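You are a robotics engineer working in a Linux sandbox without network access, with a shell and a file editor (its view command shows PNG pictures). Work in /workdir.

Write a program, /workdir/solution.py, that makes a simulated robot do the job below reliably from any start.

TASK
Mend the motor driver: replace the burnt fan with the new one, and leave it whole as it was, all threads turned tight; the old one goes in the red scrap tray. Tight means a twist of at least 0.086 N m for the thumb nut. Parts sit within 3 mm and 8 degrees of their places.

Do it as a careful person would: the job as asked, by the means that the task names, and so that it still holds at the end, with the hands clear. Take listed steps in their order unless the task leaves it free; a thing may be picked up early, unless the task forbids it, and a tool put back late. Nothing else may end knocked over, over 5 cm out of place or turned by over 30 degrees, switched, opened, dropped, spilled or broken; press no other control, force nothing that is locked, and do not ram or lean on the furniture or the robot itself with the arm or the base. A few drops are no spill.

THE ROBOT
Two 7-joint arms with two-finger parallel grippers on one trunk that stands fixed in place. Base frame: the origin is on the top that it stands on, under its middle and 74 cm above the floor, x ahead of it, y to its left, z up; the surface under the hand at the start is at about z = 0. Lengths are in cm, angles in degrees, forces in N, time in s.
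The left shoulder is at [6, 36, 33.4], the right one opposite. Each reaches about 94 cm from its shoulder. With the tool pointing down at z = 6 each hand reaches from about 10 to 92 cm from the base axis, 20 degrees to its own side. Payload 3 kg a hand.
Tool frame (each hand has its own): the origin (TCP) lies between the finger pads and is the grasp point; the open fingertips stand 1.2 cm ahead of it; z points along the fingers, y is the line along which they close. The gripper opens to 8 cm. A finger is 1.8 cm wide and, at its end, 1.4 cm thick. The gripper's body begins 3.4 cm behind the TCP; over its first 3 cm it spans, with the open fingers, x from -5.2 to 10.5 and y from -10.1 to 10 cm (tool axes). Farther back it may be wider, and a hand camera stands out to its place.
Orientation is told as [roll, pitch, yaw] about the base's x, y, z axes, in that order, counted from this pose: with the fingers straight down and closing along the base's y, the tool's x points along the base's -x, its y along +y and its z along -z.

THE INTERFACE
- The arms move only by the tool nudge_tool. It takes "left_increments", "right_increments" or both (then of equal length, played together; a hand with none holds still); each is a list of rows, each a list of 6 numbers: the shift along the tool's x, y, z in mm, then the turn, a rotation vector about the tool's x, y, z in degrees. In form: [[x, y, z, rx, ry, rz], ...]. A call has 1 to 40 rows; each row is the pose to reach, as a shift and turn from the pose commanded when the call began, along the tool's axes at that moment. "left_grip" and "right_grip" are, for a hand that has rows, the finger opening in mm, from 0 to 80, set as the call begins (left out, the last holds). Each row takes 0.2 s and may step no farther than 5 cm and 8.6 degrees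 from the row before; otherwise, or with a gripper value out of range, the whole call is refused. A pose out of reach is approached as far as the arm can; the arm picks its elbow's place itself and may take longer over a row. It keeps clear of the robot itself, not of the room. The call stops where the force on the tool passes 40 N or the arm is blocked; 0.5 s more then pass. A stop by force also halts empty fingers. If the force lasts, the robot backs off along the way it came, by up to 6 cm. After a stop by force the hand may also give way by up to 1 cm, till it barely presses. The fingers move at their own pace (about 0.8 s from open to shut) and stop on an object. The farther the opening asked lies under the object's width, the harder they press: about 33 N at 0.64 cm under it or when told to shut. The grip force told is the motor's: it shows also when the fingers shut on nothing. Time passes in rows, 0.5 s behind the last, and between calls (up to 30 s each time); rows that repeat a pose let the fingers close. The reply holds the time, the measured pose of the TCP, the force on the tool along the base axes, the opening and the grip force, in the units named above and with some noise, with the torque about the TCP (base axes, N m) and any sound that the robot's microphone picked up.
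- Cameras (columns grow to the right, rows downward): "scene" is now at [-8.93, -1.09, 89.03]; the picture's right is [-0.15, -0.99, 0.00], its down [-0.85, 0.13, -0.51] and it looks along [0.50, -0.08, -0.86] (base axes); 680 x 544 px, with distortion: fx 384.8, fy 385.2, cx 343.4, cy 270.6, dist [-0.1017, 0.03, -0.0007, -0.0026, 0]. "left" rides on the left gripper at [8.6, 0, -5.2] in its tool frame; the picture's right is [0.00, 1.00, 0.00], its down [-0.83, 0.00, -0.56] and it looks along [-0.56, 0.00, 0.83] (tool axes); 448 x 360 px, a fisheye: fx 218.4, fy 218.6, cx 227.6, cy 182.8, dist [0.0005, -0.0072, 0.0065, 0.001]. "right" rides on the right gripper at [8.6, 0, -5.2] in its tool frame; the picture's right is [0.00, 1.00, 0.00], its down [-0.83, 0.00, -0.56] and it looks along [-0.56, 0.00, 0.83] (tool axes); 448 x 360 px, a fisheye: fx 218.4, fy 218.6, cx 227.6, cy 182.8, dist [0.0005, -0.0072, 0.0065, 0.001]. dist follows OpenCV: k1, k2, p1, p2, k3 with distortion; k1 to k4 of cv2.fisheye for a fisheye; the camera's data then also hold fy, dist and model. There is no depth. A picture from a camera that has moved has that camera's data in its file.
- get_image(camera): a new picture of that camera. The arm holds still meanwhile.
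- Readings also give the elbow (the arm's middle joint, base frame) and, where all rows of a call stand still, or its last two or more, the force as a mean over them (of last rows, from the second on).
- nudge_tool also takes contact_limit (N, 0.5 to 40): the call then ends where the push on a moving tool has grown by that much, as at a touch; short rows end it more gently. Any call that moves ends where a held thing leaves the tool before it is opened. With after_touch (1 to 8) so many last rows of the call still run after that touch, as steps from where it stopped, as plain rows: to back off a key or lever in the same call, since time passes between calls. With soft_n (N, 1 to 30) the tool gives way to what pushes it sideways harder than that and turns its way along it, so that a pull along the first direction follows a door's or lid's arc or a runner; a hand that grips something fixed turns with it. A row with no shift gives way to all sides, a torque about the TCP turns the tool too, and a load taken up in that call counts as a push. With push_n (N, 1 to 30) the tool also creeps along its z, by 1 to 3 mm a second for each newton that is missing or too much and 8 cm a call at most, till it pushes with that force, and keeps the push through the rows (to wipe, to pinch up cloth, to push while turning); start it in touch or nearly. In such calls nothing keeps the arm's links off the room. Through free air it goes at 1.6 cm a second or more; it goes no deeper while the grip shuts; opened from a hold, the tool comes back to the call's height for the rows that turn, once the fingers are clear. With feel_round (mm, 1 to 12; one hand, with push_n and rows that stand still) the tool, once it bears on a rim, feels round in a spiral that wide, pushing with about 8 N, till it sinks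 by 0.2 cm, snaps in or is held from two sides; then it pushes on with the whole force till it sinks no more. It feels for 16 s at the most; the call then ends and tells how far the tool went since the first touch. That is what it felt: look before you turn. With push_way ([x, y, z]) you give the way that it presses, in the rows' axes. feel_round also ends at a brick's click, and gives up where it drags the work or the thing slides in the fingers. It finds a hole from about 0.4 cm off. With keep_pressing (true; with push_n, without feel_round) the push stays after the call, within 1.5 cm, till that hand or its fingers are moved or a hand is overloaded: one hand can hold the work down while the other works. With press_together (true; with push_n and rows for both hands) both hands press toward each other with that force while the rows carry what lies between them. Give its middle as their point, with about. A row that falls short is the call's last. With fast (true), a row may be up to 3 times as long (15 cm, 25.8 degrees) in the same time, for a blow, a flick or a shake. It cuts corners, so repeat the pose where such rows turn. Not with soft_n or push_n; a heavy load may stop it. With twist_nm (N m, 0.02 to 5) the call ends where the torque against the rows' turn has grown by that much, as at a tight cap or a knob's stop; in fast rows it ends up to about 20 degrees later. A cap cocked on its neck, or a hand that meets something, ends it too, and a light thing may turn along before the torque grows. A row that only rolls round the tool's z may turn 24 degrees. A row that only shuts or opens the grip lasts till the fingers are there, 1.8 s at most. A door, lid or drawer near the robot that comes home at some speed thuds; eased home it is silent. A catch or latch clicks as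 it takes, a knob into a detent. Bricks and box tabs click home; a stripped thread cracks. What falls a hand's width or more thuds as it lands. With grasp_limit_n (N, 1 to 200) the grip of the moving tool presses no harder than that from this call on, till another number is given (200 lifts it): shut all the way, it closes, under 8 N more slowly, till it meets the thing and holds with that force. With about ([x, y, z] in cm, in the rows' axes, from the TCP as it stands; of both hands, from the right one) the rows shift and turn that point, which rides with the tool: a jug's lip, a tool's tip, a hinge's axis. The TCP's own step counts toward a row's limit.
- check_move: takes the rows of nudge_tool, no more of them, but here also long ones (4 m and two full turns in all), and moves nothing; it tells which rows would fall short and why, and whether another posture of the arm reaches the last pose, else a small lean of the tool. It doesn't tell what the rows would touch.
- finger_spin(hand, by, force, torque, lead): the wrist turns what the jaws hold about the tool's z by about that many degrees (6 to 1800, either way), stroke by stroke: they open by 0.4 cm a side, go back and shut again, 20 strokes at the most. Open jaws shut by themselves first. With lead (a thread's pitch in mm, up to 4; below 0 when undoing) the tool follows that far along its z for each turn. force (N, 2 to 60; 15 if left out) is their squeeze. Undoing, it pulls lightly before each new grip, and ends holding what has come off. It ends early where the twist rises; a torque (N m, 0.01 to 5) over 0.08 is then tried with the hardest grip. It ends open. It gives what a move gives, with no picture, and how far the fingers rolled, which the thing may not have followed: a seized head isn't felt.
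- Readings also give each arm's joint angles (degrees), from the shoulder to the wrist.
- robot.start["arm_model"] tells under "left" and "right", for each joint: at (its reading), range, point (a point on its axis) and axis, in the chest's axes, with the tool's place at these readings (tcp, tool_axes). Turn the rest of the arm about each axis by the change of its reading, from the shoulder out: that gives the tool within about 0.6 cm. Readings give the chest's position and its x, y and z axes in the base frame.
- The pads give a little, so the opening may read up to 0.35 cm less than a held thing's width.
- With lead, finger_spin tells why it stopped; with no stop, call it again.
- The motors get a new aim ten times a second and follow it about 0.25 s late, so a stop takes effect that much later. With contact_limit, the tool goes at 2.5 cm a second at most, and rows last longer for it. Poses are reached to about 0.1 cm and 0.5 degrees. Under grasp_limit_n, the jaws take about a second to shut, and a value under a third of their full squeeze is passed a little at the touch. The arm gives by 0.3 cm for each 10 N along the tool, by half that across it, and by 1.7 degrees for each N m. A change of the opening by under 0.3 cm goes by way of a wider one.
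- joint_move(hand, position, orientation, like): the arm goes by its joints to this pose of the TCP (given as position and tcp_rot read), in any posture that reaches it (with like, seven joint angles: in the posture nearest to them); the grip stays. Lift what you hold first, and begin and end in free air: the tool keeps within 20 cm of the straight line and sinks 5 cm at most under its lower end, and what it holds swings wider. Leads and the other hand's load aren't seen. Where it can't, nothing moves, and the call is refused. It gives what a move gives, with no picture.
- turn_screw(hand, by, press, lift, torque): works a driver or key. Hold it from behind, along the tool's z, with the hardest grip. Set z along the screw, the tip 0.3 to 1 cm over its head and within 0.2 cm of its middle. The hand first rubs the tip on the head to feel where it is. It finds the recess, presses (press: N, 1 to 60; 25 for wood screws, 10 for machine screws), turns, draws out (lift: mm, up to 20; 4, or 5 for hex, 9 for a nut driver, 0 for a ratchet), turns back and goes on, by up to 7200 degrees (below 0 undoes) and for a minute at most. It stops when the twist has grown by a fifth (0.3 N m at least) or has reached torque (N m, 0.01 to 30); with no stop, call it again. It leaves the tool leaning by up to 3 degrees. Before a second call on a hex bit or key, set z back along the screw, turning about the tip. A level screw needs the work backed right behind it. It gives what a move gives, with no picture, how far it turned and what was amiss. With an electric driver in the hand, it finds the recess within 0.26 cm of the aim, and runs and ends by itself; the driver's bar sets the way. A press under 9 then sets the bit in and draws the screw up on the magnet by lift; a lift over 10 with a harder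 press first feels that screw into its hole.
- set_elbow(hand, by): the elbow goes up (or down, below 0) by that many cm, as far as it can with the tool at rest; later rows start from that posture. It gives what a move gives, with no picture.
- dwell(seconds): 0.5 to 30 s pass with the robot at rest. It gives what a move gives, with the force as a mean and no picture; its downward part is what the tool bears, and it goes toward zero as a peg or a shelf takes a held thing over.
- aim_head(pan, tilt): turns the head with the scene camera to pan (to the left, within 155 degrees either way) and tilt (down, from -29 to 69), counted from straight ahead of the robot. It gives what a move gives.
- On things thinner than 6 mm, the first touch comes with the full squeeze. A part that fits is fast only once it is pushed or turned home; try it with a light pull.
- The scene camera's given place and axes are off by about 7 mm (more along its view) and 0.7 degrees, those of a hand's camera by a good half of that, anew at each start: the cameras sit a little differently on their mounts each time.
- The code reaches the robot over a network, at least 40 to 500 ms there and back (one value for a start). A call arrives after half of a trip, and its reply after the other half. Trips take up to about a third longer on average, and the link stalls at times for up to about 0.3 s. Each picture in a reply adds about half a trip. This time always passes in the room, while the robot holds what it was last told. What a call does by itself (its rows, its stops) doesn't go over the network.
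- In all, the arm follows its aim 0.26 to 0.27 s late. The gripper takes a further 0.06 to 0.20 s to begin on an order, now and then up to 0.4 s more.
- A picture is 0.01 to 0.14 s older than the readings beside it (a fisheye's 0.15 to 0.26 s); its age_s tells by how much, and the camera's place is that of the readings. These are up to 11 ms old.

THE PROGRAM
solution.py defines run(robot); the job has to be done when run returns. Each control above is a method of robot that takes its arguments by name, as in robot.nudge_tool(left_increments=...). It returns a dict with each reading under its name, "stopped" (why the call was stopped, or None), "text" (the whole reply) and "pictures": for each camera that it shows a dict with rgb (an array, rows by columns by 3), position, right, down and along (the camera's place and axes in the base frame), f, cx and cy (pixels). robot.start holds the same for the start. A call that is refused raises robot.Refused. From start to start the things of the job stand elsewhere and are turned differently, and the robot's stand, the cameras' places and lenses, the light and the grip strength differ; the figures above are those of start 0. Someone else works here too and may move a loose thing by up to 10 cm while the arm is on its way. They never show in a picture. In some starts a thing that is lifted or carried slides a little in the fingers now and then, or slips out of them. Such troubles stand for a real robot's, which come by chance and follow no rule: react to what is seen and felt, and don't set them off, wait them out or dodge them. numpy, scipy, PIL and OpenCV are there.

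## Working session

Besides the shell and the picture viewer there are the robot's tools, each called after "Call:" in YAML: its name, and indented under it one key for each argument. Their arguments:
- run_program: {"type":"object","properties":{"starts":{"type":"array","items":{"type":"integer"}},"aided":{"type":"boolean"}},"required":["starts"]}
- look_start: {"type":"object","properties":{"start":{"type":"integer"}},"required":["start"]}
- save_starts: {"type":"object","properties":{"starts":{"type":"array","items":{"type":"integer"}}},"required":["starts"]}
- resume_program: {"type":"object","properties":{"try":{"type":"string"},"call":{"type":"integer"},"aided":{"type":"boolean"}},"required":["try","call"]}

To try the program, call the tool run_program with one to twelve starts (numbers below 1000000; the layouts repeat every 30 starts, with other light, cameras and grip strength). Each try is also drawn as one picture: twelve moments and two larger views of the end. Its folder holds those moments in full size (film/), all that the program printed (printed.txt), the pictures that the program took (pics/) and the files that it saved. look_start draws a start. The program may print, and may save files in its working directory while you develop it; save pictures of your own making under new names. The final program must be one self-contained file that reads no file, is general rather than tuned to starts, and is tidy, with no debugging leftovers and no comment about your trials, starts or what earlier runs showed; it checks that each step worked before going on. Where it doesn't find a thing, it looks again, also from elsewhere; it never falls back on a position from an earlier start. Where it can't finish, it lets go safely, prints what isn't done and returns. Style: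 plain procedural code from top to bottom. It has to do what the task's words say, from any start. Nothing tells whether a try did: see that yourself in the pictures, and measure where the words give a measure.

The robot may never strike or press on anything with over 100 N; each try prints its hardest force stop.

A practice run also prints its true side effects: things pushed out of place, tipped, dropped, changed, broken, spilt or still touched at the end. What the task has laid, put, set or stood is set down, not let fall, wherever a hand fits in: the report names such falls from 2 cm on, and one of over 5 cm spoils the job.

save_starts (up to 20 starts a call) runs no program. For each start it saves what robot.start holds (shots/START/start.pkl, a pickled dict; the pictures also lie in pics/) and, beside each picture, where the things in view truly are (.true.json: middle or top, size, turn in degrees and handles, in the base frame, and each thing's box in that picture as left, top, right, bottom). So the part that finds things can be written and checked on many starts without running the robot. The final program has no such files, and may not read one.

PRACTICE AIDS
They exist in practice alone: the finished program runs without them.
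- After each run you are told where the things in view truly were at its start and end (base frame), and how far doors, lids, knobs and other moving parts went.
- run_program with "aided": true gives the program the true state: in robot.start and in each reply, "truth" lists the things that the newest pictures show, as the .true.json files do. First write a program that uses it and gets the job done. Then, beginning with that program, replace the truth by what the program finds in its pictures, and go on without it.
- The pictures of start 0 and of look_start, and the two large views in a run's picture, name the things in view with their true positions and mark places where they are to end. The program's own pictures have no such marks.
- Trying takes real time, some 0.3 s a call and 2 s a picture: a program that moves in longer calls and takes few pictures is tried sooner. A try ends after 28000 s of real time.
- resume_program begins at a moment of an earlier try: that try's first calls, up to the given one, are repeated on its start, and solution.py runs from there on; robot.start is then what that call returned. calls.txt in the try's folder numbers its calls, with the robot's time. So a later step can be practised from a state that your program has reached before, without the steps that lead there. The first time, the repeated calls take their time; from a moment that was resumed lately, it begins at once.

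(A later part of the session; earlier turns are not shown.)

```bash
cd /workdir; cat src/1_head.py src/3_room.py
```

```text
"""Replace the burnt fan of the motor driver and leave the driver whole.

Lengths are in cm and angles in degrees. Poses are 4 x 4 matrices in the base frame.
A part's pose lies in the middle of its underside; a fan's plug points along its -x.
The driver's pose lies on the table, under the middle of its fan stack.
A hand's pose lies in the TCP, with z up along the wrist and the camera on its -x side.
"""
import collections
import heapq
import itertools

import cv2
import numpy as np
from numpy.linalg import inv, norm
from scipy.spatial.transform import Rotation


class Setback(Exception):
    """A step did not work out and has to be begun again."""


# ---------------------------------------------------------------- geometry

def frame(x=0.0, y=0.0, z=0.0, yaw=0.0, pitch=0.0, roll=0.0):
    pose = np.eye(4)
    pose[:3, :3] = Rotation.from_euler("ZYX", [yaw, pitch, roll], degrees=True).as_matrix()
    pose[:3, 3] = x, y, z
    return pose


def apply(pose, points):
    return np.asarray(points, float) @ pose[:3, :3].T + pose[:3, 3]


def raised(pose, by):
    return frame(z=by) @ pose


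def at_height(pose, z):
    return raised(pose, z - pose[2, 3])


def unshifted(pose):
    return frame(*-pose[:3, 3]) @ pose


def wrapped(angle):
    return (angle + 180) % 360 - 180


def yaw_of(pose):
    return np.degrees(np.arctan2(-pose[0, 1], pose[1, 1]))


def pitch_of(pose):
    return np.degrees(np.arctan2(-pose[2, 0], pose[2, 2]))


def tilt_of(pose):
    return np.degrees(np.arccos(np.clip(pose[2, 2], -1, 1)))


def apart(a, b):
    """Level distance between two poses."""
    return norm(a[:2, 3] - b[:2, 3])


def turn_between(a, b):
    return np.degrees(Rotation.from_matrix(a[:3, :3].T @ b[:3, :3]).magnitude())


def lattice(*axes):
    return np.stack(np.meshgrid(*axes, indexing="ij"), -1).reshape(-1, len(axes)).astype(float)


def steps(half, step):
    count = int(round(half / step))
    return np.arange(-count, count + 1) * step


# ---------------------------------------------------------------- the things of the job

STUDS = {"near nut": (-2, 2), "far nut": (2, -2)}
FANS = ("burnt fan", "new fan")
SEAT = {"burnt fan": 5.0, "new fan": 5.0, "filter": 7.0, "guard": 7.9, "near nut": 8.8, "far nut": 8.8}
HEIGHT = {"burnt fan": 2.0, "new fan": 2.0, "filter": 0.9, "guard": 0.9, "near nut": 1.4, "far nut": 1.4}
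WIDTH = {name: 2.0 if name in STUDS else 5.0 for name in SEAT}
TRAYS = {"scrap tray": (6.25, 7.0, 3.0), "spares tray": (6.25, 6.25, 1.4)}   # half sizes and height
TRAY_FLOOR = 0.4
LID = 3.55
STUD_TIP = 9.6
PITCH = 0.07
SNUG, TIGHT = 0.12, 0.15   # twists in N m: where the quick turning of a nut ends, and what it must then bear

readings = {}     # the robot's latest readings
places = {}       # pose of each thing that stands or lies free
leads = {}        # for a part whose place is not known, where it was last
mounted = []      # parts that sit on the driver
fallen = set()    # parts that have slipped out of the fingers and have not been set down since
held = {}         # the part that is being carried: name, hand, pose in the hand, and the places refused for it
cameras = {}      # each hand camera's pose in its hand, and the correction of the scene camera's pose
calibrated = {}   # for each calibrated hand camera, its view of the lettering on the driver's lid


def seat(name):
    return places["driver"] @ frame(*STUDS.get(name, (0, 0)), SEAT[name])


def stack_top():
    return max((SEAT[name] + HEIGHT[name] for name in mounted if name not in STUDS), default=SEAT["new fan"])


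def centre_of(name, pose):
    return apply(pose, [0, 0, HEIGHT[name] / 2])


# ---------------------------------------------------------------- what they look like
# A shape is a list of edge points: place (3), outward normal (3), the colour weights by which the
# inside exceeds the outside (3), and the depth and inset of the wall below the edge (2).

LIGHT = np.array([1, 1, 1]) / 3
YELLOW = np.array([0.5, 0.5, -1])
BLUE = np.array([-1, 0, 1])
RED = np.array([1, -1, 0])
TAN = np.array([0, 2, -2])


def edge_points(xy, normals, z, colour, wall=(0, 0)):
    n = len(xy)
    return np.c_[xy, np.zeros(n) + z, normals, np.zeros(n), np.tile(np.r_[colour, wall], (n, 1))]


def circle(x, y, z, radius, count, colour, wall=(0, 0)):
    angle = (np.arange(count) + 0.5) * 2 * np.pi / count
    out = np.c_[np.cos(angle), np.sin(angle)]
    return edge_points(out * radius + [x, y], out, z, colour, wall)


def rectangle(x, y, z, half_x, half_y, count, colour, wall=(0, 0)):
    along, one = np.linspace(-0.85, 0.85, count), np.ones(count)
    xy = np.r_[np.c_[one, along], np.c_[-one, along], np.c_[along, one], np.c_[along, -one]]
    normals = np.repeat([[1, 0], [-1, 0], [0, 1], [0, -1]], count, 0)
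    return edge_points(xy * [half_x, half_y] + [x, y], normals, z, colour, wall)


def corner_holes(z, colour):
    return np.vstack([circle(x, y, z, 0.23, 12, colour) for x, y in lattice([-2, 2], [-2, 2])])


def fan_shape(label):
    return np.r_[rectangle(0, 0, 2, 2.5, 2.5, 12, -LIGHT / 0.35, (2, 0)), circle(0, 0, 2, 1.03, 36, label)]


def fan_face():
    """The opening, the holes and the four struts of a fan."""
    along = np.array([-1.9, -1.7, -1.5, 1.5, 1.7, 1.9])
    struts = [edge_points(np.c_[along, 0 * along + 0.11 * side], np.tile([0, side], (6, 1)), 2, LIGHT / 0.15)
              for side in (-1, 1)]
    crossed = [strut[:, [1, 0, 2, 4, 3, 5, 6, 7, 8, 9, 10]] for strut in struts]
    return np.vstack([circle(0, 0, 2, 2.3, 28, -LIGHT / 0.15), corner_holes(2, -LIGHT / 0.15)] + struts + crossed)


def driver_shape():
    box = rectangle(-0.82, 2.515, 3.45, 4.96, 7.44, 24, BLUE / 0.2, (3.4, 0))
    box[box[:, 3] < 0, 9] = 2.0
    return box


def leaflet_shape():
    """The foot, the sides and the dark panel of the leaflet, whose pose lies in the middle of its foot."""
    across, up = np.linspace(-20, 20, 21), np.linspace(0.4, 9.5, 12)
    foot = edge_points(np.c_[0 * across + 0.1, across], np.tile([-1, 0], (21, 1)), 0, LIGHT / 0.25)
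    sides = [edge_points(np.c_[up, 0 * up + 21 * side], np.tile([0, side], (12, 1)), 0, LIGHT / 0.25)
             for side in (-1, 1)]
    shape = np.vstack([foot, rectangle(3.4, -12.2, 0, 2.2, 6.9, 6, -LIGHT / 0.6)] + sides)
    shape[:, 2] = shape[:, 0] * 26.5 / 13.6
    return shape


SHAPES = {
    "driver": driver_shape(),
    "leaflet": leaflet_shape(),
    "scrap tray": rectangle(0, 0, 2.9, 6.25, 7, 14, RED / 0.3, (2.75, 0.45)),
    "spares tray": rectangle(0, 0, 1.3, 6.22, 6.22, 14, BLUE / 0.35, (1.25, 0.5)),
    "new fan": fan_shape(LIGHT / 0.6),
    "burnt fan": fan_shape(-BLUE / 0.25),
    "filter": np.r_[circle(0, 0, 0.9, 2.13, 56, BLUE / 0.6 - LIGHT / 0.8),
                    rectangle(0, 0, 0.9, 2.49, 2.49, 10, LIGHT / 0.3)],
    "guard": rectangle(0, 0, 0.9, 2.495, 2.495, 14, YELLOW / 0.5, (0.86, 0)),
    **dict.fromkeys(STUDS, circle(0, 0, 1.4, 0.99, 40, YELLOW / 0.35, (0.9, 0))),
}
DETAILS = {   # what only a hand's camera resolves
    "filter": corner_holes(0.9, -LIGHT / 0.35),
    "guard": np.r_[corner_holes(0.9, -LIGHT / 0.3), circle(0, 0, 0.9, 2.235, 36, -LIGHT / 0.25)],
    **dict.fromkeys(FANS, fan_face()),
    **dict.fromkeys(STUDS, circle(0, 0, 1.4, 0.207, 12, -LIGHT / 0.2)),
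}


def shape_in(pic, name):
    close = pic["model"] == "fisheye" and name in DETAILS
    return np.r_[SHAPES[name], DETAILS[name]] if close else SHAPES[name]


def stack_shape():
    """Guard and nuts as they sit on the whole driver."""
    guard = np.r_[SHAPES["guard"], DETAILS["guard"]]
    guard = guard[guard[:, 0] * guard[:, 1] > 0]
    guard[:, 2] += SEAT["guard"]
    return np.vstack([guard] + [circle(x, y, 10.2, 0.207, 16, -LIGHT / 0.25) for x, y in STUDS.values()])


# A solid shows a part in any attitude. It is a list of edge points: place (3), colour weights (3), the edge's
# direction (3) and the normals of the two faces that meet there (3 each). An edge shows where just one of them does.

def creases(shape, z, face, wall=1, slope=0):
    """Edges between the upper (face 1) or lower (face -1) side and the wall; with no wall, marks on that side."""
    out, normal = shape[:, 3:6], np.tile([0, 0, face], (len(shape), 1))
    return np.c_[shape[:, :2], np.full(len(shape), z), shape[:, 6:9],
                 np.cross(normal, out), normal, wall * out + slope * normal]


def corners(radius, count, heights, colour):
    ring = np.vstack([circle(0, 0, z, radius, count, colour) for z in heights])
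    walls = [apply(frame(yaw=side * 180 / count), ring[:, 3:6]) for side in (-1, 1)]
    return np.c_[ring[:, :3], ring[:, 6:9], np.cross(*walls), walls[0], walls[1]]


def slab(rim, low, high, marks):
    return np.r_[creases(rim, high, 1), creases(rim, low, -1), creases(marks, high, 1, 0), creases(marks, 0, -1, 0)]


def square_solid(height, colour, marks):
    return np.r_[slab(rectangle(0, 0, 0, 2.5, 2.5, 5, colour), 0, height, marks),
                 corners(3.49, 4, np.arange(0.45, height, 1.1), colour)]


def nut_solid():
    brass = YELLOW / 0.3
    return np.r_[slab(circle(0, 0, 0, 1, 14, brass), 0.5, 1.4, circle(0, 0, 0, 0.2, 10, -YELLOW / 0.2)),
                 corners(1, 14, (0.65, 0.95, 1.25), brass), creases(circle(0, 0, 0, 0.5, 10, brass), 0, -1, 1, 1)]


SOLIDS = {
    "guard": square_solid(0.9, YELLOW / 0.4, circle(0, 0, 0, 2.235, 8, -YELLOW / 0.25)),
    "filter": square_solid(0.9, LIGHT / 0.25, circle(0, 0, 0, 2.13, 16, BLUE / 0.5 - LIGHT / 0.6)),
    **dict.fromkeys(FANS, square_solid(2, -LIGHT / 0.3, np.r_[circle(0, 0, 0, 1.03, 8, LIGHT / 0.08),
                                                              circle(0, 0, 0, 2.3, 8, -LIGHT / 0.1)])),
    **dict.fromkeys(STUDS, nut_solid()),
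}


# ---------------------------------------------------------------- room for the hands

SKIM = 0.2   # a block that parts can lie on ends this far under its top, so that the fingertips may skim it


def block(pose, low, high, rounding=0.0):
    low, high = np.array(low, float), np.array(high, float)
    return inv(pose @ frame(*(low + high) / 2)), (high - low) / 2, rounding


def blocks_of(name, pose):
    if name == "driver":
        return [block(pose, (-6.4, -5, 0), (4.2, 10, LID - SKIM)), block(pose, (-3.5, -2.5, 0), (2.5, 2.5, 5 - SKIM))]
    if name == "leaflet":
        return [block(pose @ frame(pitch=27.2), (0, -21, 0), (0.5, 21, 29.8), 0.5),
                block(pose, (11, -21, 0), (19.5, 21, 22), 0.5)]
    if name in TRAYS:
        x, y, z = TRAYS[name]
        return ([block(pose, (side * x - 0.25 * (1 + side), -y, 0), (side * x + 0.25 * (1 - side), y, z))
                 for side in (-1, 1)] +
                [block(pose, (-x, side * y - 0.25 * (1 + side), 0), (x, side * y + 0.25 * (1 - side), z))
                 for side in (-1, 1)])
    if name in STUDS:
        return [block(pose, (-0.3, -0.3, 0.7), (0.3, 0.3, 0.7), 0.7)]
    body = [block(pose, (-2.5, -2.5, 0), (2.5, 2.5, HEIGHT[name]))]
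    return body + [block(pose, (-3.3, -0.8, 0), (-2.5, 0.8, 1.6))] * (name in FANS)


def neck():
    return block(frame(pitch=-10), (0, 0, 0), (0, 0, 90), 4.8)


def robot_body():
    """Blocks round the robot's neck and shoulders, as wide as the robot keeps off them."""
    blocks = [neck()]
    for arm in readings["arm_model"].values():
        foot = frame(*arm["point"][0])
        blocks += [block(foot, (0, 0, 0), (0, 0, 34), 8.3), block(foot, (0, 0, 0), (0, 0, 6), 9.5),
                   block(foot, (-16, -9.3, 0), (2.5, 9.3, 3))]
    return blocks


def obstacles(*left_out):
    """Blocks round the robot's body, the things on the table and the stack."""
    blocks = robot_body()
    for name, pose in places.items():
        if name not in left_out:
            blocks += blocks_of(name, pose)
    if "driver" in places:
        blocks.append(block(places["driver"], (-2.5, -2.5, 0), (2.5, 2.5, stack_top() - SKIM)))
        for name, (x, y) in STUDS.items():
            top, radius = (STUD_TIP, 1.0) if name in mounted else (STUD_TIP - 0.5, 0.5)
            blocks.append(block(places["driver"], (x, y, LID), (x, y, top), radius))
    return blocks


def distances(points, blocks):
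    """Each point's distance from the nearest block; negative inside one."""
    nearest = np.full(points.shape[:-1], np.inf)
    for into, half, rounding in blocks:
        beyond = np.abs(apply(into, points)) - half
        nearest = np.minimum(nearest, norm(beyond.clip(0), axis=-1) + beyond.max(-1).clip(None, 0) - rounding)
    return nearest


def hand_points(opening):
    x, side, out, z = lattice([-0.9, 0, 0.9], [-1, 1], [0, 0.33, 0.66, 1], [-1.2, -0.6, 0, 0.8, 1.7, 2.6]).T
    fingers = np.c_[x, side * (opening / 2 + out * (1.4 + 0.24 * (z + 1.2))), z]
    body = lattice(steps(3.2, 1.6), steps(10.1, 1.2625), [3.4, 6.5, 10])
    camera = np.vstack([lattice([x], [-2.2, 0, 2.2], [low, 7.5, 10])
                        for x, low in ((-10.5, 5.2), (-8.5, 3.9), (-6.5, 3.4), (-4.5, 3.4), (5.25, 4.6))])
    wrist = np.vstack([circle(0, 0, z, 5.3, 10, LIGHT)[:, :3] for z in (12, 16, 20, 24, 28)])
    return np.vstack([fingers, body, camera, wrist])


def part_points(name):
    if name in STUDS:
        return np.vstack([circle(0, 0, z, radius, 8, LIGHT) for z, radius in ((0, 0.5), (0.5, 1), (1.4, 1))])[:, :3]
    body = lattice(steps(2.5, 0.5), steps(2.5, 0.5), [0, HEIGHT[name]])
    return np.r_[body, lattice([-3.3], [-0.8, 0.8], [0, 1.6])] if name in FANS else body


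def floor_under(points):
    """Height of what lies under each point: the table, a tray's floor, the driver's lid, the stack or a nut on it."""
    tops = [(places[name], x, y, TRAY_FLOOR) for name, (x, y, _) in TRAYS.items() if name in places]
    tops += [(places["driver"] @ frame(-0.8, 2.5), 5, 7.5, LID), (places["driver"], 2.5, 2.5, stack_top())]
    tops += [(seat(name), 0.7, 0.7, SEAT[name] + HEIGHT[name]) for name in mounted if name in STUDS]
    floor = np.zeros(points.shape[:-1])
    for pose, x, y, z in tops:
        floor[(np.abs(apply(inv(pose), points))[..., :2] < [x, y]).all(-1)] = z
    return floor


def clearance(points):
    """Height of the lowest point over the floor under it; the points lie along the last axis but one."""
    return (points[..., 2] - floor_under(points)).min(-1)


# ---------------------------------------------------------------- moving the arms

HOVER = 13.0
PARKED = {"left": frame(10, 78, 48, 90), "right": frame(42, -26, 54)}


def other(hand):
    return "right" if hand == "left" else "left"


def arm_at(hand, angles):
    """For each row of joint angles: the hand's pose, and the places and the axes of the joints."""
    arm = readings["arm_model"][hand]
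    turn, spot, joints, axes = np.tile(np.eye(3), (len(angles), 1, 1)), np.array(readings["chest position"]), [], []
    for axis, point, angle in zip(arm["axis"], arm["point"], (angles - arm["at"]).T):
        joints.append(spot + turn @ point)
        axes.append(turn @ axis)
        turn = turn @ Rotation.from_rotvec(np.outer(angle, axis), degrees=True).as_matrix()
        spot = joints[-1] - turn @ point
    poses = np.tile(np.eye(4), (len(angles), 1, 1))
    poses[:, :3, :3], poses[:, :3, 3] = turn @ np.array(arm["tool_axes"]).T * [-1, 1, -1], spot + turn @ arm["tcp"]
    return poses, np.stack(joints, 1), np.stack(axes, 1)


def forearm_room(joints, axes):
    """For each posture, the room between the forearm and the leaflet, the neck or the table."""
    middles = joints[:, 5:6] + np.linspace(0, 1, 7)[:, None] * (joints[:, 3:4] - joints[:, 5:6])
    blocks = blocks_of("leaflet", places["leaflet"]) if "leaflet" in places else []
    flanks = [distances(middles + side * axes[:, 5:6], [neck()]) - 6 for side in (-3.7, 3.7)]
    return np.min([distances(middles, blocks) - 7.5, middles[..., 2] - 12, *flanks], axis=(0, 2))


def posture(hand, pose):
    """Joint angles that reach the pose with the elbow as upright as may be; None where there are none."""
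    arm = readings["arm_model"][hand]
    low, high = np.array(arm["range"]).T + np.outer([1, -1], [5, 5, 5, 1.5, 5, 5, 5])
    x, y = pose[:2, 3] - arm["point"][0][:2]
    bearing, side = np.degrees(np.arctan2(y, x)), arm["axis"][0][2]
    angles = np.array([[side * bearing - elbow / 2, 20, elbow, 130, 0, 50, side * (bearing - yaw_of(pose))]
                       for elbow in (0, -25, 25, -50, 50)])
    for _ in range(14):
        poses, joints, axes = arm_at(hand, angles)
        turns = Rotation.from_matrix(pose[:3, :3] @ poses[:, :3, :3].transpose(0, 2, 1)).as_rotvec()
        misses = np.c_[pose[:3, 3] - poses[:, :3, 3], 30 * turns]
        slopes = np.concatenate([np.cross(axes, poses[:, None, :3, 3] - joints), 30 * axes], 2)
        slopes[:, 2] = 0
        change = slopes @ np.linalg.solve(slopes.transpose(0, 2, 1) @ slopes + 0.5 * np.eye(6), misses[..., None])
        angles = wrapped(angles + np.degrees(change[..., 0]).clip(-25, 25) - (low + high) / 2) + (low + high) / 2
    good = (norm(misses, axis=1) < 0.1) & ((low < angles) & (angles < high)).all(1)
    good &= forearm_room(joints, axes) > 1.5
    return angles[good][0] if good.any() else None


def noted(reply):
    readings.update(reply)
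    return reply


def hand_pose(hand):
    return frame(*readings[hand + "_position"], *readings[hand + "_tcp_rot"][::-1])


def finger_gap(hand):
    return readings[hand + "_finger_gap"]


def downward(hand):
    """The way straight down, in the tool's axes."""
    return (hand_pose(hand)[2, :3] * [1, -1, 1]).tolist()


def nudge(robot, hand, rows, **options):
    reply = noted(robot.nudge_tool(**{hand + "_increments": np.array(rows, float).tolist()}, **options))
    check_hold(robot)
    return reply


def set_grip(robot, hand, opening):
    nudge(robot, hand, np.zeros((2, 6)), **{hand + "_grip": 10.0 * opening})


def rows_to(hand, goal, step):
    change = inv(hand_pose(hand)) @ goal
    shift, turn = np.array([change[:3, 3], Rotation.from_matrix(change[:3, :3]).as_rotvec(degrees=True)]) * [-1, 1, -1]
    count = int(np.clip(np.ceil(max(norm(shift) / step, norm(turn) / 6)), 1, 40))
    return np.outer(np.arange(1, count + 1) / count, np.r_[10 * shift, turn])


def can_glide(robot, hand, goal):
    reply = robot.check_move(**{hand + "_increments": rows_to(hand, goal, 5).tolist()})
    return "every row is in reach" in reply["text"]


def glide(robot, hand, goal, step=0.5, touch=6.0):
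    """Move a short way in a straight line; tells whether the hand got there without a touch."""
    if nudge(robot, hand, rows_to(hand, goal, step), contact_limit=touch)["stopped"]:
        return False
    if norm((hand_pose(hand) - goal)[:3, 3]) > 0.7:
        raise Setback(f"the {hand} arm falls short")
    return True


def rise(robot, hand, z):
    """Lift the hand to this height; by the joints, if the straight way comes too near the robot's body."""
    goal = at_height(hand_pose(hand), z)
    if hand_pose(hand)[2, 3] < z - 0.3:
        touched = nudge(robot, hand, rows_to(hand, goal, 0.5), contact_limit=15)["stopped"]
        if not touched and hand_pose(hand)[2, 3] < z - 0.7:
            swing(robot, hand, goal, readings[hand + "_joint angles"])


def swing(robot, hand, goal, angles):
    """Go to goal by the joints; tells whether the robot took the order."""
    orientation = Rotation.from_matrix(goal[:3, :3]).as_euler("xyz", degrees=True)
    try:
        noted(robot.joint_move(hand=hand, position=goal[:3, 3].tolist(), orientation=orientation.tolist(),
                               like=[float(angle) for angle in angles]))
    except robot.Refused:
        return False
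    check_hold(robot)
    if norm(hand_pose(hand)[:3, 3] - goal[:3, 3]) > 1:
        raise Setback(f"the {hand} arm was stopped on its way")
    return True


def check_hold(robot):
    """Notice a part that has left the fingers, and note where that was."""
    if held and finger_gap(held["hand"]) < WIDTH[held["name"]] - 0.6:
        name, hand = held["name"], held["hand"]
        leads[name] = hand_pose(hand) @ held["pose"]
        held.clear()
        fallen.add(name)
        set_grip(robot, hand, WIDTH[name] + 0.6)
        raise Setback(f"the {name} has slipped out of the fingers")


def sweeps_clear(hand, begin, end):
    """Whether hand, load and forearm keep off everything while the joints turn from begin to end."""
    points = hand_points(finger_gap(hand))
    if held and held["hand"] == hand:
        points = np.r_[points, apply(held["pose"], part_points(held["name"]))]
    blocks = obstacles() + [block(hand_pose(other(hand)), (-10, -9, 0), (5, 9, 32), 3)]
    count = 3 + int(np.abs(end - begin).max() / 3)
    poses, joints, axes = arm_at(hand, np.linspace(begin, end, count))
    swept = np.array([apply(passed, points) for passed in poses])
    room = np.minimum(np.minimum(distances(swept, blocks), swept[..., 2]).min(1), forearm_room(joints, axes))
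    return room[-1] > 0 and room.min() > min(1.5, room[0] - 0.2, room[-1] - 0.2)


def waypoints(hand, goal):
    """Pairs of pose and posture: the goal, poses above both ends, and poses over the middle of the table."""
    ends = (goal, hand_pose(hand))
    poses = [goal] + [at_height(end, z) for end in ends for z in (15, 19, 25, 34) if z > end[2, 3] + 1]
    poses += [frame(x, y, z, yaw_of(end)) for x, y, z in lattice([24, 34], [-16, 0, 16], [16, 34]) for end in ends]
    for pose in poses:
        angles = posture(hand, pose)
        if angles is not None:
            yield pose, angles


def route(hand, goal, refused):
    """The quickest clear way to goal as pairs of pose and posture, without the refused legs; None if there is none."""
    begin, end = np.array(readings[hand + "_joint angles"]), posture(hand, goal)

    def is_open(a, b):
        return not any(np.allclose([a, b], leg, atol=1.5) for leg in refused) and sweeps_clear(hand, a, b)

    def effort(a, b):
        return 30 + norm(a - b)

    if end is None:
        return None
    if is_open(begin, end):
        return [(goal, end)]
    stops = [*waypoints(hand, goal), (None, begin)]
    queue, reached = [(0, 0, [-1])], set()
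    while queue:
        _, spent, way = heapq.heappop(queue)
        here = stops[way[-1]][1]
        if way[-1] in reached or (len(way) > 1 and not is_open(stops[way[-2]][1], here)):
            continue
        if way[-1] == 0:
            return [stops[index] for index in way[1:]]
        reached.add(way[-1])
        for index, (_, angles) in enumerate(stops[:-1]):
            total = spent + effort(here, angles)
            heapq.heappush(queue, (total + effort(angles, end) * (index > 0), total, way + [index]))
    return None


def off_body(pose):
    """The pose, shifted a little away from the nearest of the robot's neck and shoulders."""
    columns = [np.zeros(2)] + [arm["point"][0][:2] for arm in readings["arm_model"].values()]
    away = min((pose[:2, 3] - column for column in columns), key=norm)
    return frame(*4 * away / norm(away)) @ pose


def travelled(robot, hand, goal):
    """Bring the hand to goal along a way that is clear; tells whether there was one.

    The arm goes by its joints. Close to its body the robot refuses that, so there the last bit is a straight one.
    """
    refused = []
    for end in (goal, off_body(goal)) * 4:
        way = route(hand, end, refused)
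        if way is None and end is goal:
            break
        for pose, angles in way or []:
            if not swing(robot, hand, pose, angles):
                refused.append([readings[hand + "_joint angles"], angles])
                break
            if pose is end:
                return end is goal or (can_glide(robot, hand, goal) and glide(robot, hand, goal))
    return False


def travel(robot, hand, goal):
    if not travelled(robot, hand, goal):
        raise Setback(f"the {hand} hand has no clear way")


def settle(robot, hand, goal):
    """Repeat a short move until the hand stands over goal to within a third of a millimetre."""
    for attempt in range(8):
        swing(robot, hand, raised(goal, 0.15 * (attempt % 2)), readings[hand + "_joint angles"])
        if apart(hand_pose(hand), goal) < 0.03 + 0.003 * attempt:
            return


def park(robot, hand):
    if norm(hand_pose(hand)[:3, 3] - PARKED[hand][:3, 3]) > 2:
        rise(robot, hand, HOVER)
        travel(robot, hand, PARKED[hand])
```

```bash
cd /workdir; cat src/4_look.py; sed -n 538,548p runs/035_start303/printed.txt | cut -c1-420; echo; sed -n 549,556p runs/035_start304/printed.txt | cut -c1-420; echo;  sed -n 527,534p runs/035_start329/printed.txt | cut -c1-420
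```

```text
# ---------------------------------------------------------------- looking for things

OVERVIEW = frame(4.6, 3, HOVER)
TABLE = (np.array([2, -50]), np.array([62, 52]))
BENCH = (np.array([-8, -52]), np.array([66, 78]))


def picture(robot, camera):
    noted(robot.dwell(seconds=0.5))
    check_hold(robot)
    pic = robot.get_image(camera=camera)["pictures"][camera]
    return prepared(pic, (given_place(pic) if camera == "scene" else hand_pose(camera)) @ cameras[camera])


def table_spots(step, area=TABLE):
    return lattice(*(np.arange(low, high, step) for low, high in zip(*area)), [0])


def has_colours(pic, name, pose):
    """Whether the middle and the rim of the top face have the colours of this part."""
    top = HEIGHT[name]
    middle = circle(0, 0, top, 0.6 if name in STUDS else 0.8, 16, LIGHT)[:, :3]
    rim = np.tile(np.r_[lattice([-2.3, 2.3], [-1.45, 1.45], [top]), lattice([-1.45, 1.45], [-2.3, 2.3], [top])], (2, 1))
    middle, rim = np.median(np.nan_to_num(colours(pic, np.array([middle, rim]), pose)), axis=1)
    if name == "new fan":
        return middle[2] > 0.75 and rim @ LIGHT < 0.7 * (middle @ LIGHT)
    if name == "burnt fan":
        return middle @ YELLOW > 0.1 and middle[2] < 0.75 and rim @ YELLOW < 0.3
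    if name == "filter":
        return rim[2] > 0.7 and middle[0] < 0.8 * rim[0]
    return (rim if name == "guard" else middle) @ YELLOW > 0.3


def in_sight(pic, name, spots):
    """The spots, set on what lies under them, where the part would have room and would show."""
    spots = np.c_[spots[:, :2], floor_under(spots)]
    blocks = obstacles(name, *TRAYS)
    tops = spots + [0, 0, HEIGHT[name]]
    eye = pic["place"][:3, 3]
    rays = (eye - tops) / norm(eye - tops, axis=1)[:, None]
    middle = np.array([pic["cx"], pic["cy"]])
    good = (rays @ pic["place"][:3, 2] < -0.5) & (distances(tops, blocks) > 0.6)
    good &= (np.abs(pixels(pic, apply(inv(pic["place"]), tops)) - middle) < 0.95 * middle).all(1)
    for reach in (1.5, 3, 5, 7, 9, 12, 15, 18, 22, 26):
        good[good] = (distances(tops[good] + reach * rays[good], blocks) > 0) | (norm(eye - tops[good], axis=1) < reach)
    return spots[good]


def likeliest(pic, name, spots, step):
    """The pose at one of the spots where the picture is most like the upright part, and its score."""
    spots = in_sight(pic, name, spots)
    if len(spots) == 0:
        return None, 0
    return found(pic, shape_in(pic, name), spots, [0] if name in STUDS else range(-45, 45, 10), step)


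def spotted(pic, name, spots, step):
    """The pose of a part that stands upright at one of the spots, or None."""
    pose, value = likeliest(pic, name, spots, step)
    if value < 0.5 or not has_colours(pic, name, pose):
        return None
    return with_plug([pic], name, pose) if name in FANS else like(pose, places.get(name, places["driver"]))


def like(pose, model):
    """The square part's pose, turned in quarter turns to lie most like model."""
    return min((pose @ frame(yaw=yaw) for yaw in (0, 90, 180, 270)), key=lambda option: turn_between(option, model))


def recognised(pic, name):
    """Bring a part's place up to date from a close picture; tells whether it was seen."""
    for half, step in ((1.5, 0.15), (13, 0.25)):
        pose = spotted(pic, name, around(places[name], half, step), step)
        if pose is not None:
            places[name] = pose
            return True
    return False


def tray_seen(pic, name):
    """Bring a tray's place up to date from a close picture; tells whether it was seen."""
    pose, value = found(pic, SHAPES[name], around(places[name], 1, 0.25), yaw_of(places[name]) + steps(3, 3), 0.25)
    if value > 0.3:
        places[name] = pose
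    return value > 0.3


def survey(pic, names):
    """Find the large things in a picture of the scene camera; gives those that don't show."""
    guard = rectangle(0, 0, 8.8, 2.5, 2.5, 12, YELLOW / 0.4, (0.9, 0))
    searches = {"driver": (range(-24, 25, 8), 0.6), "leaflet": (range(-40, 41, 5), 1.0),
                "scrap tray": (range(-90, 90, 10), 1.0), "spares tray": (range(-45, 45, 10), 1.0)}
    missing = []
    for name in names:
        yaws, step = searches[name]
        shape = np.r_[SHAPES[name], guard] if name == "driver" else SHAPES[name]
        spots = table_spots(step)
        if name == "spares tray":
            spots = spots[distances(spots, obstacles(name, *SEAT)) > 4]
        pose, value = found(pic, shape, spots, yaws, step)
        if value > 0.45:
            places[name] = pose
        else:
            missing.append(name)
    return missing


def scene_pictures(robot):
    """Pictures of the scene camera from several sides, with the arms out of the way."""
    pan, tilt = readings["head pan, tilt"]
    park(robot, "right")
    park(robot, "left")
    yield picture(robot, "scene")
    for turn in (-25, 25, 0):
        noted(robot.aim_head(pan=pan + turn, tilt=tilt))
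        yield picture(robot, "scene")


def survey_again(robot, names):
    for pic in scene_pictures(robot):
        names = survey(pic, names)
        if not names:
            return
    raise Setback("the " + " and the ".join(names) + " can't be found")


def lookouts(robot):
    """Pictures that cover the table: from the head, and then from the left hand."""
    yield from scene_pictures(robot)
    for x, y, yaw in ((42, 24, 0), (40, 0, 0), (32, -24, 0), (28, -22, -150), (28, 0, -180), (36, 26, -180)):
        if travelled(robot, "left", frame(x, y, 30, yaw)):
            yield picture(robot, "left")


def resting_scores(pics, name, poses, gap):
    """How well each pose fits all pictures but the worst, and how well it rests on what is under it."""
    values = np.sort([solid_scores(pic, SOLIDS[name], poses, gap) for pic in pics], 0)[len(pics) > 2:].mean(0)
    points = SOLIDS[name][:, :3] @ poses[:, :3, :3].transpose(0, 2, 1) + poses[:, None, :3, 3]
    return values - np.minimum(0.4 * np.abs(clearance(points)), 0.15)


def fallen_pose(pics, name, middle, reach, tilts):
    """Breed the best pose from random ones with these tilts that lie within reach of middle; gives its score too."""
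    chance, centre, blocks = np.random.default_rng(0), np.array([0, 0, HEIGHT[name] / 2]), obstacles(name)
    count, coarse = len(tilts), 0.4 if name in STUDS else 0.6
    turns = Rotation.from_euler("ZY", np.c_[chance.uniform(0, 360, count), tilts], degrees=True).as_matrix()
    spots = middle + chance.uniform(-reach, reach, (count, 3))
    floors = floor_under(spots + chance.uniform(-0.5, 0.5, (count, 3)) * WIDTH[name])
    spots[:, 2] = floors - (turns[:, 2] @ (SOLIDS[name][:, :3] - centre).T).min(1)
    for gap, kept in zip(np.geomspace(coarse, 0.1, 8), (300, 150, 60, 40, 20, 10, 5, 1)):
        poses = np.tile(np.eye(4), (len(spots), 1, 1))
        poses[:, :3, :3], poses[:, :3, 3] = turns, spots - turns @ centre
        values = np.concatenate([resting_scores(pics, name, batch, gap)
                                 for batch in np.array_split(poses, 1 + len(poses) // 2000)])
        values[distances(spots + [0, 0, 0.4], blocks) < 0.2] = -1
        parents = np.repeat(np.argsort(-values)[:kept], 10 + 300 // kept)
        varied = np.r_[False, parents[1:] == parents[:-1]][:, None]
        spots = spots[parents] + varied * chance.normal(0, 0.6 * gap, (len(parents), 3))
        changes = varied * chance.normal(0, 12 * gap / coarse, (len(parents), 3))
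        turns = Rotation.from_rotvec(changes, degrees=True).as_matrix() @ turns[parents]
    return poses[values.argmax()], values.max()


def settled(pics, name, pose):
    """The true one of the poses that share this outline, made level if it nearly is."""
    centre, below = centre_of(name, pose), frame(z=-HEIGHT[name] / 2)
    if name in STUDS:
        if abs(tilt_of(pose) - 90) > 73:
            return frame(*centre, pitch=180 * shows_boss(pics, centre)) @ below
        return frame(*centre, np.degrees(np.arctan2(pose[1, 2], pose[0, 2])), tilt_of(pose)) @ below
    sides = [pose, pose @ frame(z=HEIGHT[name], roll=180)]
    pose = max(sides, key=lambda side: label_light(pics, side)) if name == "new fan" else min(sides, key=tilt_of)
    if abs(tilt_of(pose) - 90) > 84:
        pose = frame(*centre, yaw_of(pose), 180 * (tilt_of(pose) > 90)) @ below
    return with_plug(pics, name, pose) if name in FANS else like(pose, places["driver"])


def is_plain(name):
    """Whether the part stands upright on the table, in a tray or on the driver."""
    return tilt_of(places[name]) < 0.1 and abs(clearance(places[name][None, :3, 3])) < 0.3


def views_round(robot, spot):
    """Pictures of a spot from up to four sides, taken by the hand that gets round it better."""
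    height = max(HOVER + 1, floor_under(spot[None])[0] + 9)
    poses = [frame(*spot[:2], height, yaw) @ frame(1.5) for yaw in (0, 180, 90, -90, 45, -135, 135, -45)]
    counts = {hand: sum(posture(hand, pose) is not None for pose in poses) for hand in PARKED}
    hand, pics = "left" if counts["left"] >= min(4, counts["right"]) else "right", []
    if hand not in calibrated:
        calibrate(robot, hand)
    park(robot, other(hand))
    for pose in poses:
        if len(pics) < 4 and travelled(robot, hand, pose):
            pics.append(picture(robot, hand))
    return pics


def examine(robot, name, spot, reach):
    """Find out how a part lies within reach of a spot; tells whether it is there."""
    pics = views_round(robot, spot)
    if len(pics) < 2:
        return False
    if sum(is_seated(pic, name) for pic in pics) > 1:
        places[name] = seat(name)
        return True
    tilts = np.tile(np.r_[0:180:10, [0, 180] * 5], 200 + 12 * reach**2)
    pose, value = fallen_pose(pics, name, spot, reach, tilts)
    centre = centre_of(name, pose)
    if value > 0.25 and norm((centre - spot)[:2]) > 4:
        pics = max(views_round(robot, centre), pics, key=len)
    pose, value = max((fallen_pose(pics, name, centre, 1.5, np.abs(side - tilts[:3000] / 2)) for side in (0, 180)),
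                      key=lambda result: result[1])
    if value < 0.42:
        sightings = [spotted(pic, name, around(frame(*centre), 2, 0.2), 0.2) for pic in pics]
        sightings = [sighting for sighting in sightings if sighting is not None]
        if sum(apart(sighting, sightings[0]) < 0.2 for sighting in sightings) < 3:
            return False
        pose = sightings[0]
    places[name] = settled(pics, name, pose)
    return True


def search(robot, name):
    """Find a part that has gone missing: first where it was last, then all over the table."""
    if name in leads and examine(robot, name, leads[name][:3, 3], 11):
        return
    spots = table_spots(0.35, BENCH)
    spots = spots[floor_under(spots) <= LID]
    for pic in lookouts(robot):
        pose, value = likeliest(pic, name, spots, 0.35)
        if value > 0.4:
            if examine(robot, name, pose[:3, 3], 4):
                return
            spots = spots[norm((spots - pose[:3, 3])[:, :2], axis=1) > 4]
    raise Setback(f"the {name} can't be found")


def calibrate(robot, hand):
    """Look at the driver from several sides, and fit both its place and the camera's true seat."""
    side = -1 if hand == "left" else 1
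    shape = stack_shape() if len(mounted) == 5 else SHAPES["driver"]
    start, pics, edges = places["driver"], [], []
    park(robot, other(hand))
    for yaw, ahead, z in ((0, 4.6, 19), (0, 0, 13), (90, 2, 13), (180, 0, 13), (180, 4.6, 14), (0, 4.6, 14)):
        if not travelled(robot, hand, start @ frame(yaw=side * yaw) @ frame(ahead, 0, z)):
            continue
        pic = picture(robot, hand)
        if not pics:
            start = found(pic, SHAPES["driver"], around(start, 11, 0.3), yaw_of(start) + steps(6, 3), 0.3)[0]
        spots = lattice(steps(2, 0.1), steps(2, 0.1), steps(1.4, 0.2)) + start[:3, 3]
        pose = fitted(pic, shape, found(pic, shape, spots, [yaw_of(start)], 0.1)[0], (0.5, 0.5, 0.5, 2, 1, 1), (3, 2))
        if score(pic, shape, pose) > 0.55:
            pics.append(pic)
            edges.append(edges_near(pic, shape, inv(pic["place"]) @ pose, 1.5))
    if len(pics) < 3:
        raise Setback(f"the {hand} camera doesn't see the driver")

    def seen_at(x, pic):
        return inv(pic["place"] @ frame(*x[3:])) @ start @ frame(x[0], x[1], 0, x[2])

    spread = np.array([1, 1, 2, 0.4, 0.4, 0.7, 0.5, 0.5, 0.5])
    x = solved(pics, edges, seen_at, solved(pics, edges, seen_at, np.zeros(9), spread, 5), spread, 0.5)
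    x = solved(pics, [edges_near(pic, shape, seen_at(x, pic), 1.5) for pic in pics], seen_at, x, spread, 0.4)
    cameras[hand] = cameras[hand] @ frame(*x[3:])
    driver = start @ frame(x[0], x[1], 0, x[2])
    travel(robot, hand, driver @ OVERVIEW)
    calibrated[hand] = lid_print(picture(robot, hand), driver)
    return driver


def measure_driver(robot):
    """Bring the driver's place up to date; gives the picture that shows its lid and its stack."""
    park(robot, "right")
    for _ in range(4):
        before = places["driver"]
        travel(robot, "left", before @ OVERVIEW)
        pic = picture(robot, "left")
        pose = aligned_by_lid(pic, before)
        if pose is None:
            pose, value = found(pic, SHAPES["driver"], around(before, 11, 0.3), yaw_of(before) + steps(30, 3), 0.3)
            if value > 0.4:
                places["driver"] = pose
            else:
                survey_again(robot, ["driver"])
            continue
        places["driver"] = pose
        if apart(pose, before) < 0.4:
            return pic
    raise Setback("the driver's place can't be measured")


def is_seated(pic, name):
    """Whether the picture shows this part on top of the stack: flat on its seat or, a nut, anywhere up its stud."""
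    shape = shape_in(pic, name)
    heights, least, turn = ((0, 0.25, 0.5, 0.75), 0.55, 0) if name in STUDS else ((0,), 0.4, 3)
    for start in (raised(seat(name), height) for height in heights):
        pose = fitted(pic, shape, start, (0.2, 0.2, 0.3, turn, turn, turn), (3, 2, 1.5))
        if (score(pic, shape, pose) > least and has_colours(pic, name, pose)
                and norm((pose - start)[:3, 3]) < 0.28 and turn_between(pose, start) < 4):
            return True
    return False


def is_on_studs(name):
    """Whether a part that was taken to lie free is in fact on the studs; if so, it is noted as mounted."""
    off = inv(seat(name)) @ places[name]
    square = tilt_of(off) < 15 if name in STUDS else turn_between(off, frame()) < 4
    if square and apart(off, frame()) < 0.28 and abs(off[2, 3]) < (1.1 if name in STUDS else 0.28):
        mounted.append(name)
        del places[name]
    return name in mounted


def sits_right(robot, name):
    """Whether a part that was taken to be mounted is so; if not, it is found and noted as lying free."""
    if is_seated(measure_driver(robot), name):
        return True
    mounted.remove(name)
    leads[name] = seat(name)
    search(robot, name)
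    return is_on_studs(name)


def is_bare(pic, pose):
    """Whether nothing lies on the table where the held part and the fingers beside it are to come down."""
    name, hand, image = held["name"], held["hand"], pic["image"].copy()
    fingers = hand_points(finger_gap(hand))
    hiding = np.r_[apply(held["pose"], part_points(name) * 1.1), fingers[fingers[:, 2] < 3] * 1.1]
    hidden = pixels(pic, apply(inv(pic["place"]) @ hand_pose(hand), hiding))
    cv2.fillConvexPoly(image, cv2.convexHull(hidden.astype(np.int32)), (np.nan,) * 3)
    xs, ys = steps(WIDTH[name] / 2 + 0.5, 0.25), steps(WIDTH[name] / 2 + 2, 0.25)
    patch = colours(dict(pic, image=image), lattice(xs, ys, [0]).reshape(len(xs), len(ys), 3),
                    frame(*centre_of(name, pose)[:2], 0, yaw_of(pose @ inv(held["pose"]))))
    jumps = np.abs(patch[2:, 2:] - patch[:-2, 2:]).max(2) + np.abs(patch[2:, 2:] - patch[2:, :-2]).max(2)
    return (jumps > 0.3).mean() < 0.04 and (np.abs(patch @ BLUE) > 0.25).mean() < 0.4


def first_look(robot):
    """Note the cameras' seats, and the things that the first picture shows."""
    pictures = robot.start["pictures"]
    cameras.update({hand: inv(hand_pose(hand)) @ given_place(pictures[hand]) for hand in PARKED}, scene=frame())
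    pic = prepared(pictures["scene"], given_place(pictures["scene"]))
    if "driver" not in survey(pic, ["driver", "leaflet", *TRAYS]):
        fan = spotted(pic, "new fan", table_spots(0.4), 0.4)
        if fan is not None:
            places["new fan"] = fan


def locate(robot, name):
    """Find the large things that have not shown yet, and calibrate the cameras on the driver."""
    for hand in PARKED:
        rise(robot, hand, 38)
    missing = [thing for thing in (name, "leaflet", "scrap tray") if thing not in places]
    if missing:
        survey_again(robot, missing)
    driver = calibrate(robot, "left")
    error = frame(*(driver[:3, 3] - places[name][:3, 3]))
    if apart(error, frame()) < 4:
        head = given_place(robot.start["pictures"]["scene"])
        cameras["scene"] = inv(head) @ error @ head
        places.update({thing: error @ pose for thing, pose in places.items()})
    places[name] = driver


  1108    best_slide far nut () -> (left [0.0,0.0,2.6,3.1,0.0,-0.0] 0 [-1.29,4.83,0.0,0.0,0.0,0.0]) 
  1108    can_glide left [42.36,17.88,2.6,-0.0,0.0,0.0] True 
  1108    SLIDING far nut lean -0 shift in hand [-1.3  4.8] from [42.4 17.9  0.7] to [41.1 22.7  0.7]
  1108    > slide left far nut [42.36,17.88,2.6,-0.0,0.0,0.0] [-1.29,4.83,0.0,0.0,0.0,0.0]
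  1123     glide left [42.36,17.88,3.3,-0.0,0.0,0.0] touch=4 -> True at [42.36,17.85,3.3,0.0,0.0,-0.1] j3 0 gap 0.00 F[-0.7, -0.3, 0.3] T0.02 
  1126     glide left [42.36,17.88,1.8,-0.0,0.0,0.0] 0.08 2 -> False at [42.33,17.87,2.64,0.0,0.0,-0.1] j3 0 gap 0.00 F[-0.8, -0.1, 0.1] T0.0 stopped in row 11 (left hand): the force on the tool changed by as much as was asked; the commanded pose now lies on the row's line, as far along as the tool got
  1128     DRAG 17 at [41.98,19.21,2.63,0.0,-0.1,-0.2] j3 0 gap 0.00 F[0.2, 0.6, 0.2] T-0.01 stops so far: 1, the hardest at 40 N / stopped in row 7 (left hand): the force on the tool passed its limit at 40 N (the readings are from after the stop); the commanded pose is now the measured one
  1132     rise left 13.00 -> None at [41.93,19.14,13.05,0.0,-0.1,-0.2] j3 1 gap 0.00 F[-0.7, 0.0, 0.7] T0.01 stops so far: 1, the hardest at 40 N
  1132    > search far nut
  1132     > examine far nut 11
  1133      swing said stops so far: 1, the hardest at 40 N

  1320    SLIDING near nut lean -0 shift in hand [ 4.3 -2.5] from [30.2 -6.   0.7] to [34.5 -8.5  0.7]
  1320    > slide left near nut [30.16,-6.04,2.6,-0.0,0.0,-0.0] [4.33,-2.5,0.0,0.0,0.0,0.0]
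  1332     glide left [30.16,-6.04,3.3,-0.0,0.0,-0.0] touch=4 -> True at [30.16,-6.04,3.29,0.3,0.0,0.1] j3 -0 gap 0.02 F[0.0, -0.3, -0.6] T0.01 
  1335     glide left [30.16,-6.04,1.8,-0.0,0.0,-0.0] 0.08 2 -> False at [30.16,-6.11,2.61,0.3,0.0,0.1] j3 -0 gap 0.02 F[0.1, -0.3, -0.2] T0.01 stopped in row 12 (left hand): the force on the tool changed by as much as was asked; the commanded pose now lies on the row's line, as far along as the tool got
  1336     DRAG 17 at [30.35,-6.28,2.66,0.3,0.0,0.0] j3 -0 gap 0.02 F[0.8, 0.5, -0.4] T0.0 stops so far: 1, the hardest at 40 N / stopped in row 3 (left hand): the force on the tool passed its limit at 40 N (the readings are from after the stop); the commanded pose is now the measured one
  1341     rise left 13.00 -> None at [30.35,-6.23,12.98,0.3,0.0,0.0] j3 -0 gap 0.02 F[1.0, -0.4, -0.6] T0.01 stops so far: 1, the hardest at 40 N
  1341    > search near nut
  1341     > examine near nut 11

  1090    SLIDING far nut lean 30 shift in hand [-1.3  4.8] from [40.  -0.   0.7] to [40.  -5.   0.7]
  1090    > slide left far nut [40.34,-1.06,2.89,165.0,30.0,0.0] [-0.0,-5.0,0.0,0.0,0.0,0.0]
  1100     glide left [40.34,-1.06,3.59,165.0,30.0,0.0] touch=4 -> True at [40.28,-1.02,3.62,165.2,30.1,0.4] j3 2 gap 0.03 F[-0.2, 0.1, -0.8] T-0.02 
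  1104     glide left [40.34,-1.06,2.09,165.0,30.0,0.0] 0.08 2 -> False at [40.27,-1.06,2.91,164.9,30.0,-0.2] j3 2 gap 0.03 F[0.0, 0.2, 0.4] T-0.03 stopped in row 13 (left hand): the force on the tool changed by as much as was asked; the commanded pose now lies on the row's line, as far along as the tool got
  1107     DRAG 17 at [40.25,-5.61,1.52,164.8,29.9,-0.3] j3 4 gap 0.03 F[0.4, -0.8, 0.1] T0.02 stops so far: 1, the hardest at 40 N / stopped in row 17 (left hand): the force on the tool passed its limit at 40 N (the readings are from after the stop); the commanded pose is now the measured one
  1113     rise left 13.00 -> None at [40.27,-5.66,12.93,164.8,29.9,-0.3] j3 6 gap 0.03 F[0.3, -0.1, 0.9] T0.02 stops so far: 1, the hardest at 40 N
  1113    > search far nut
  1113     > examine far nut 11
```

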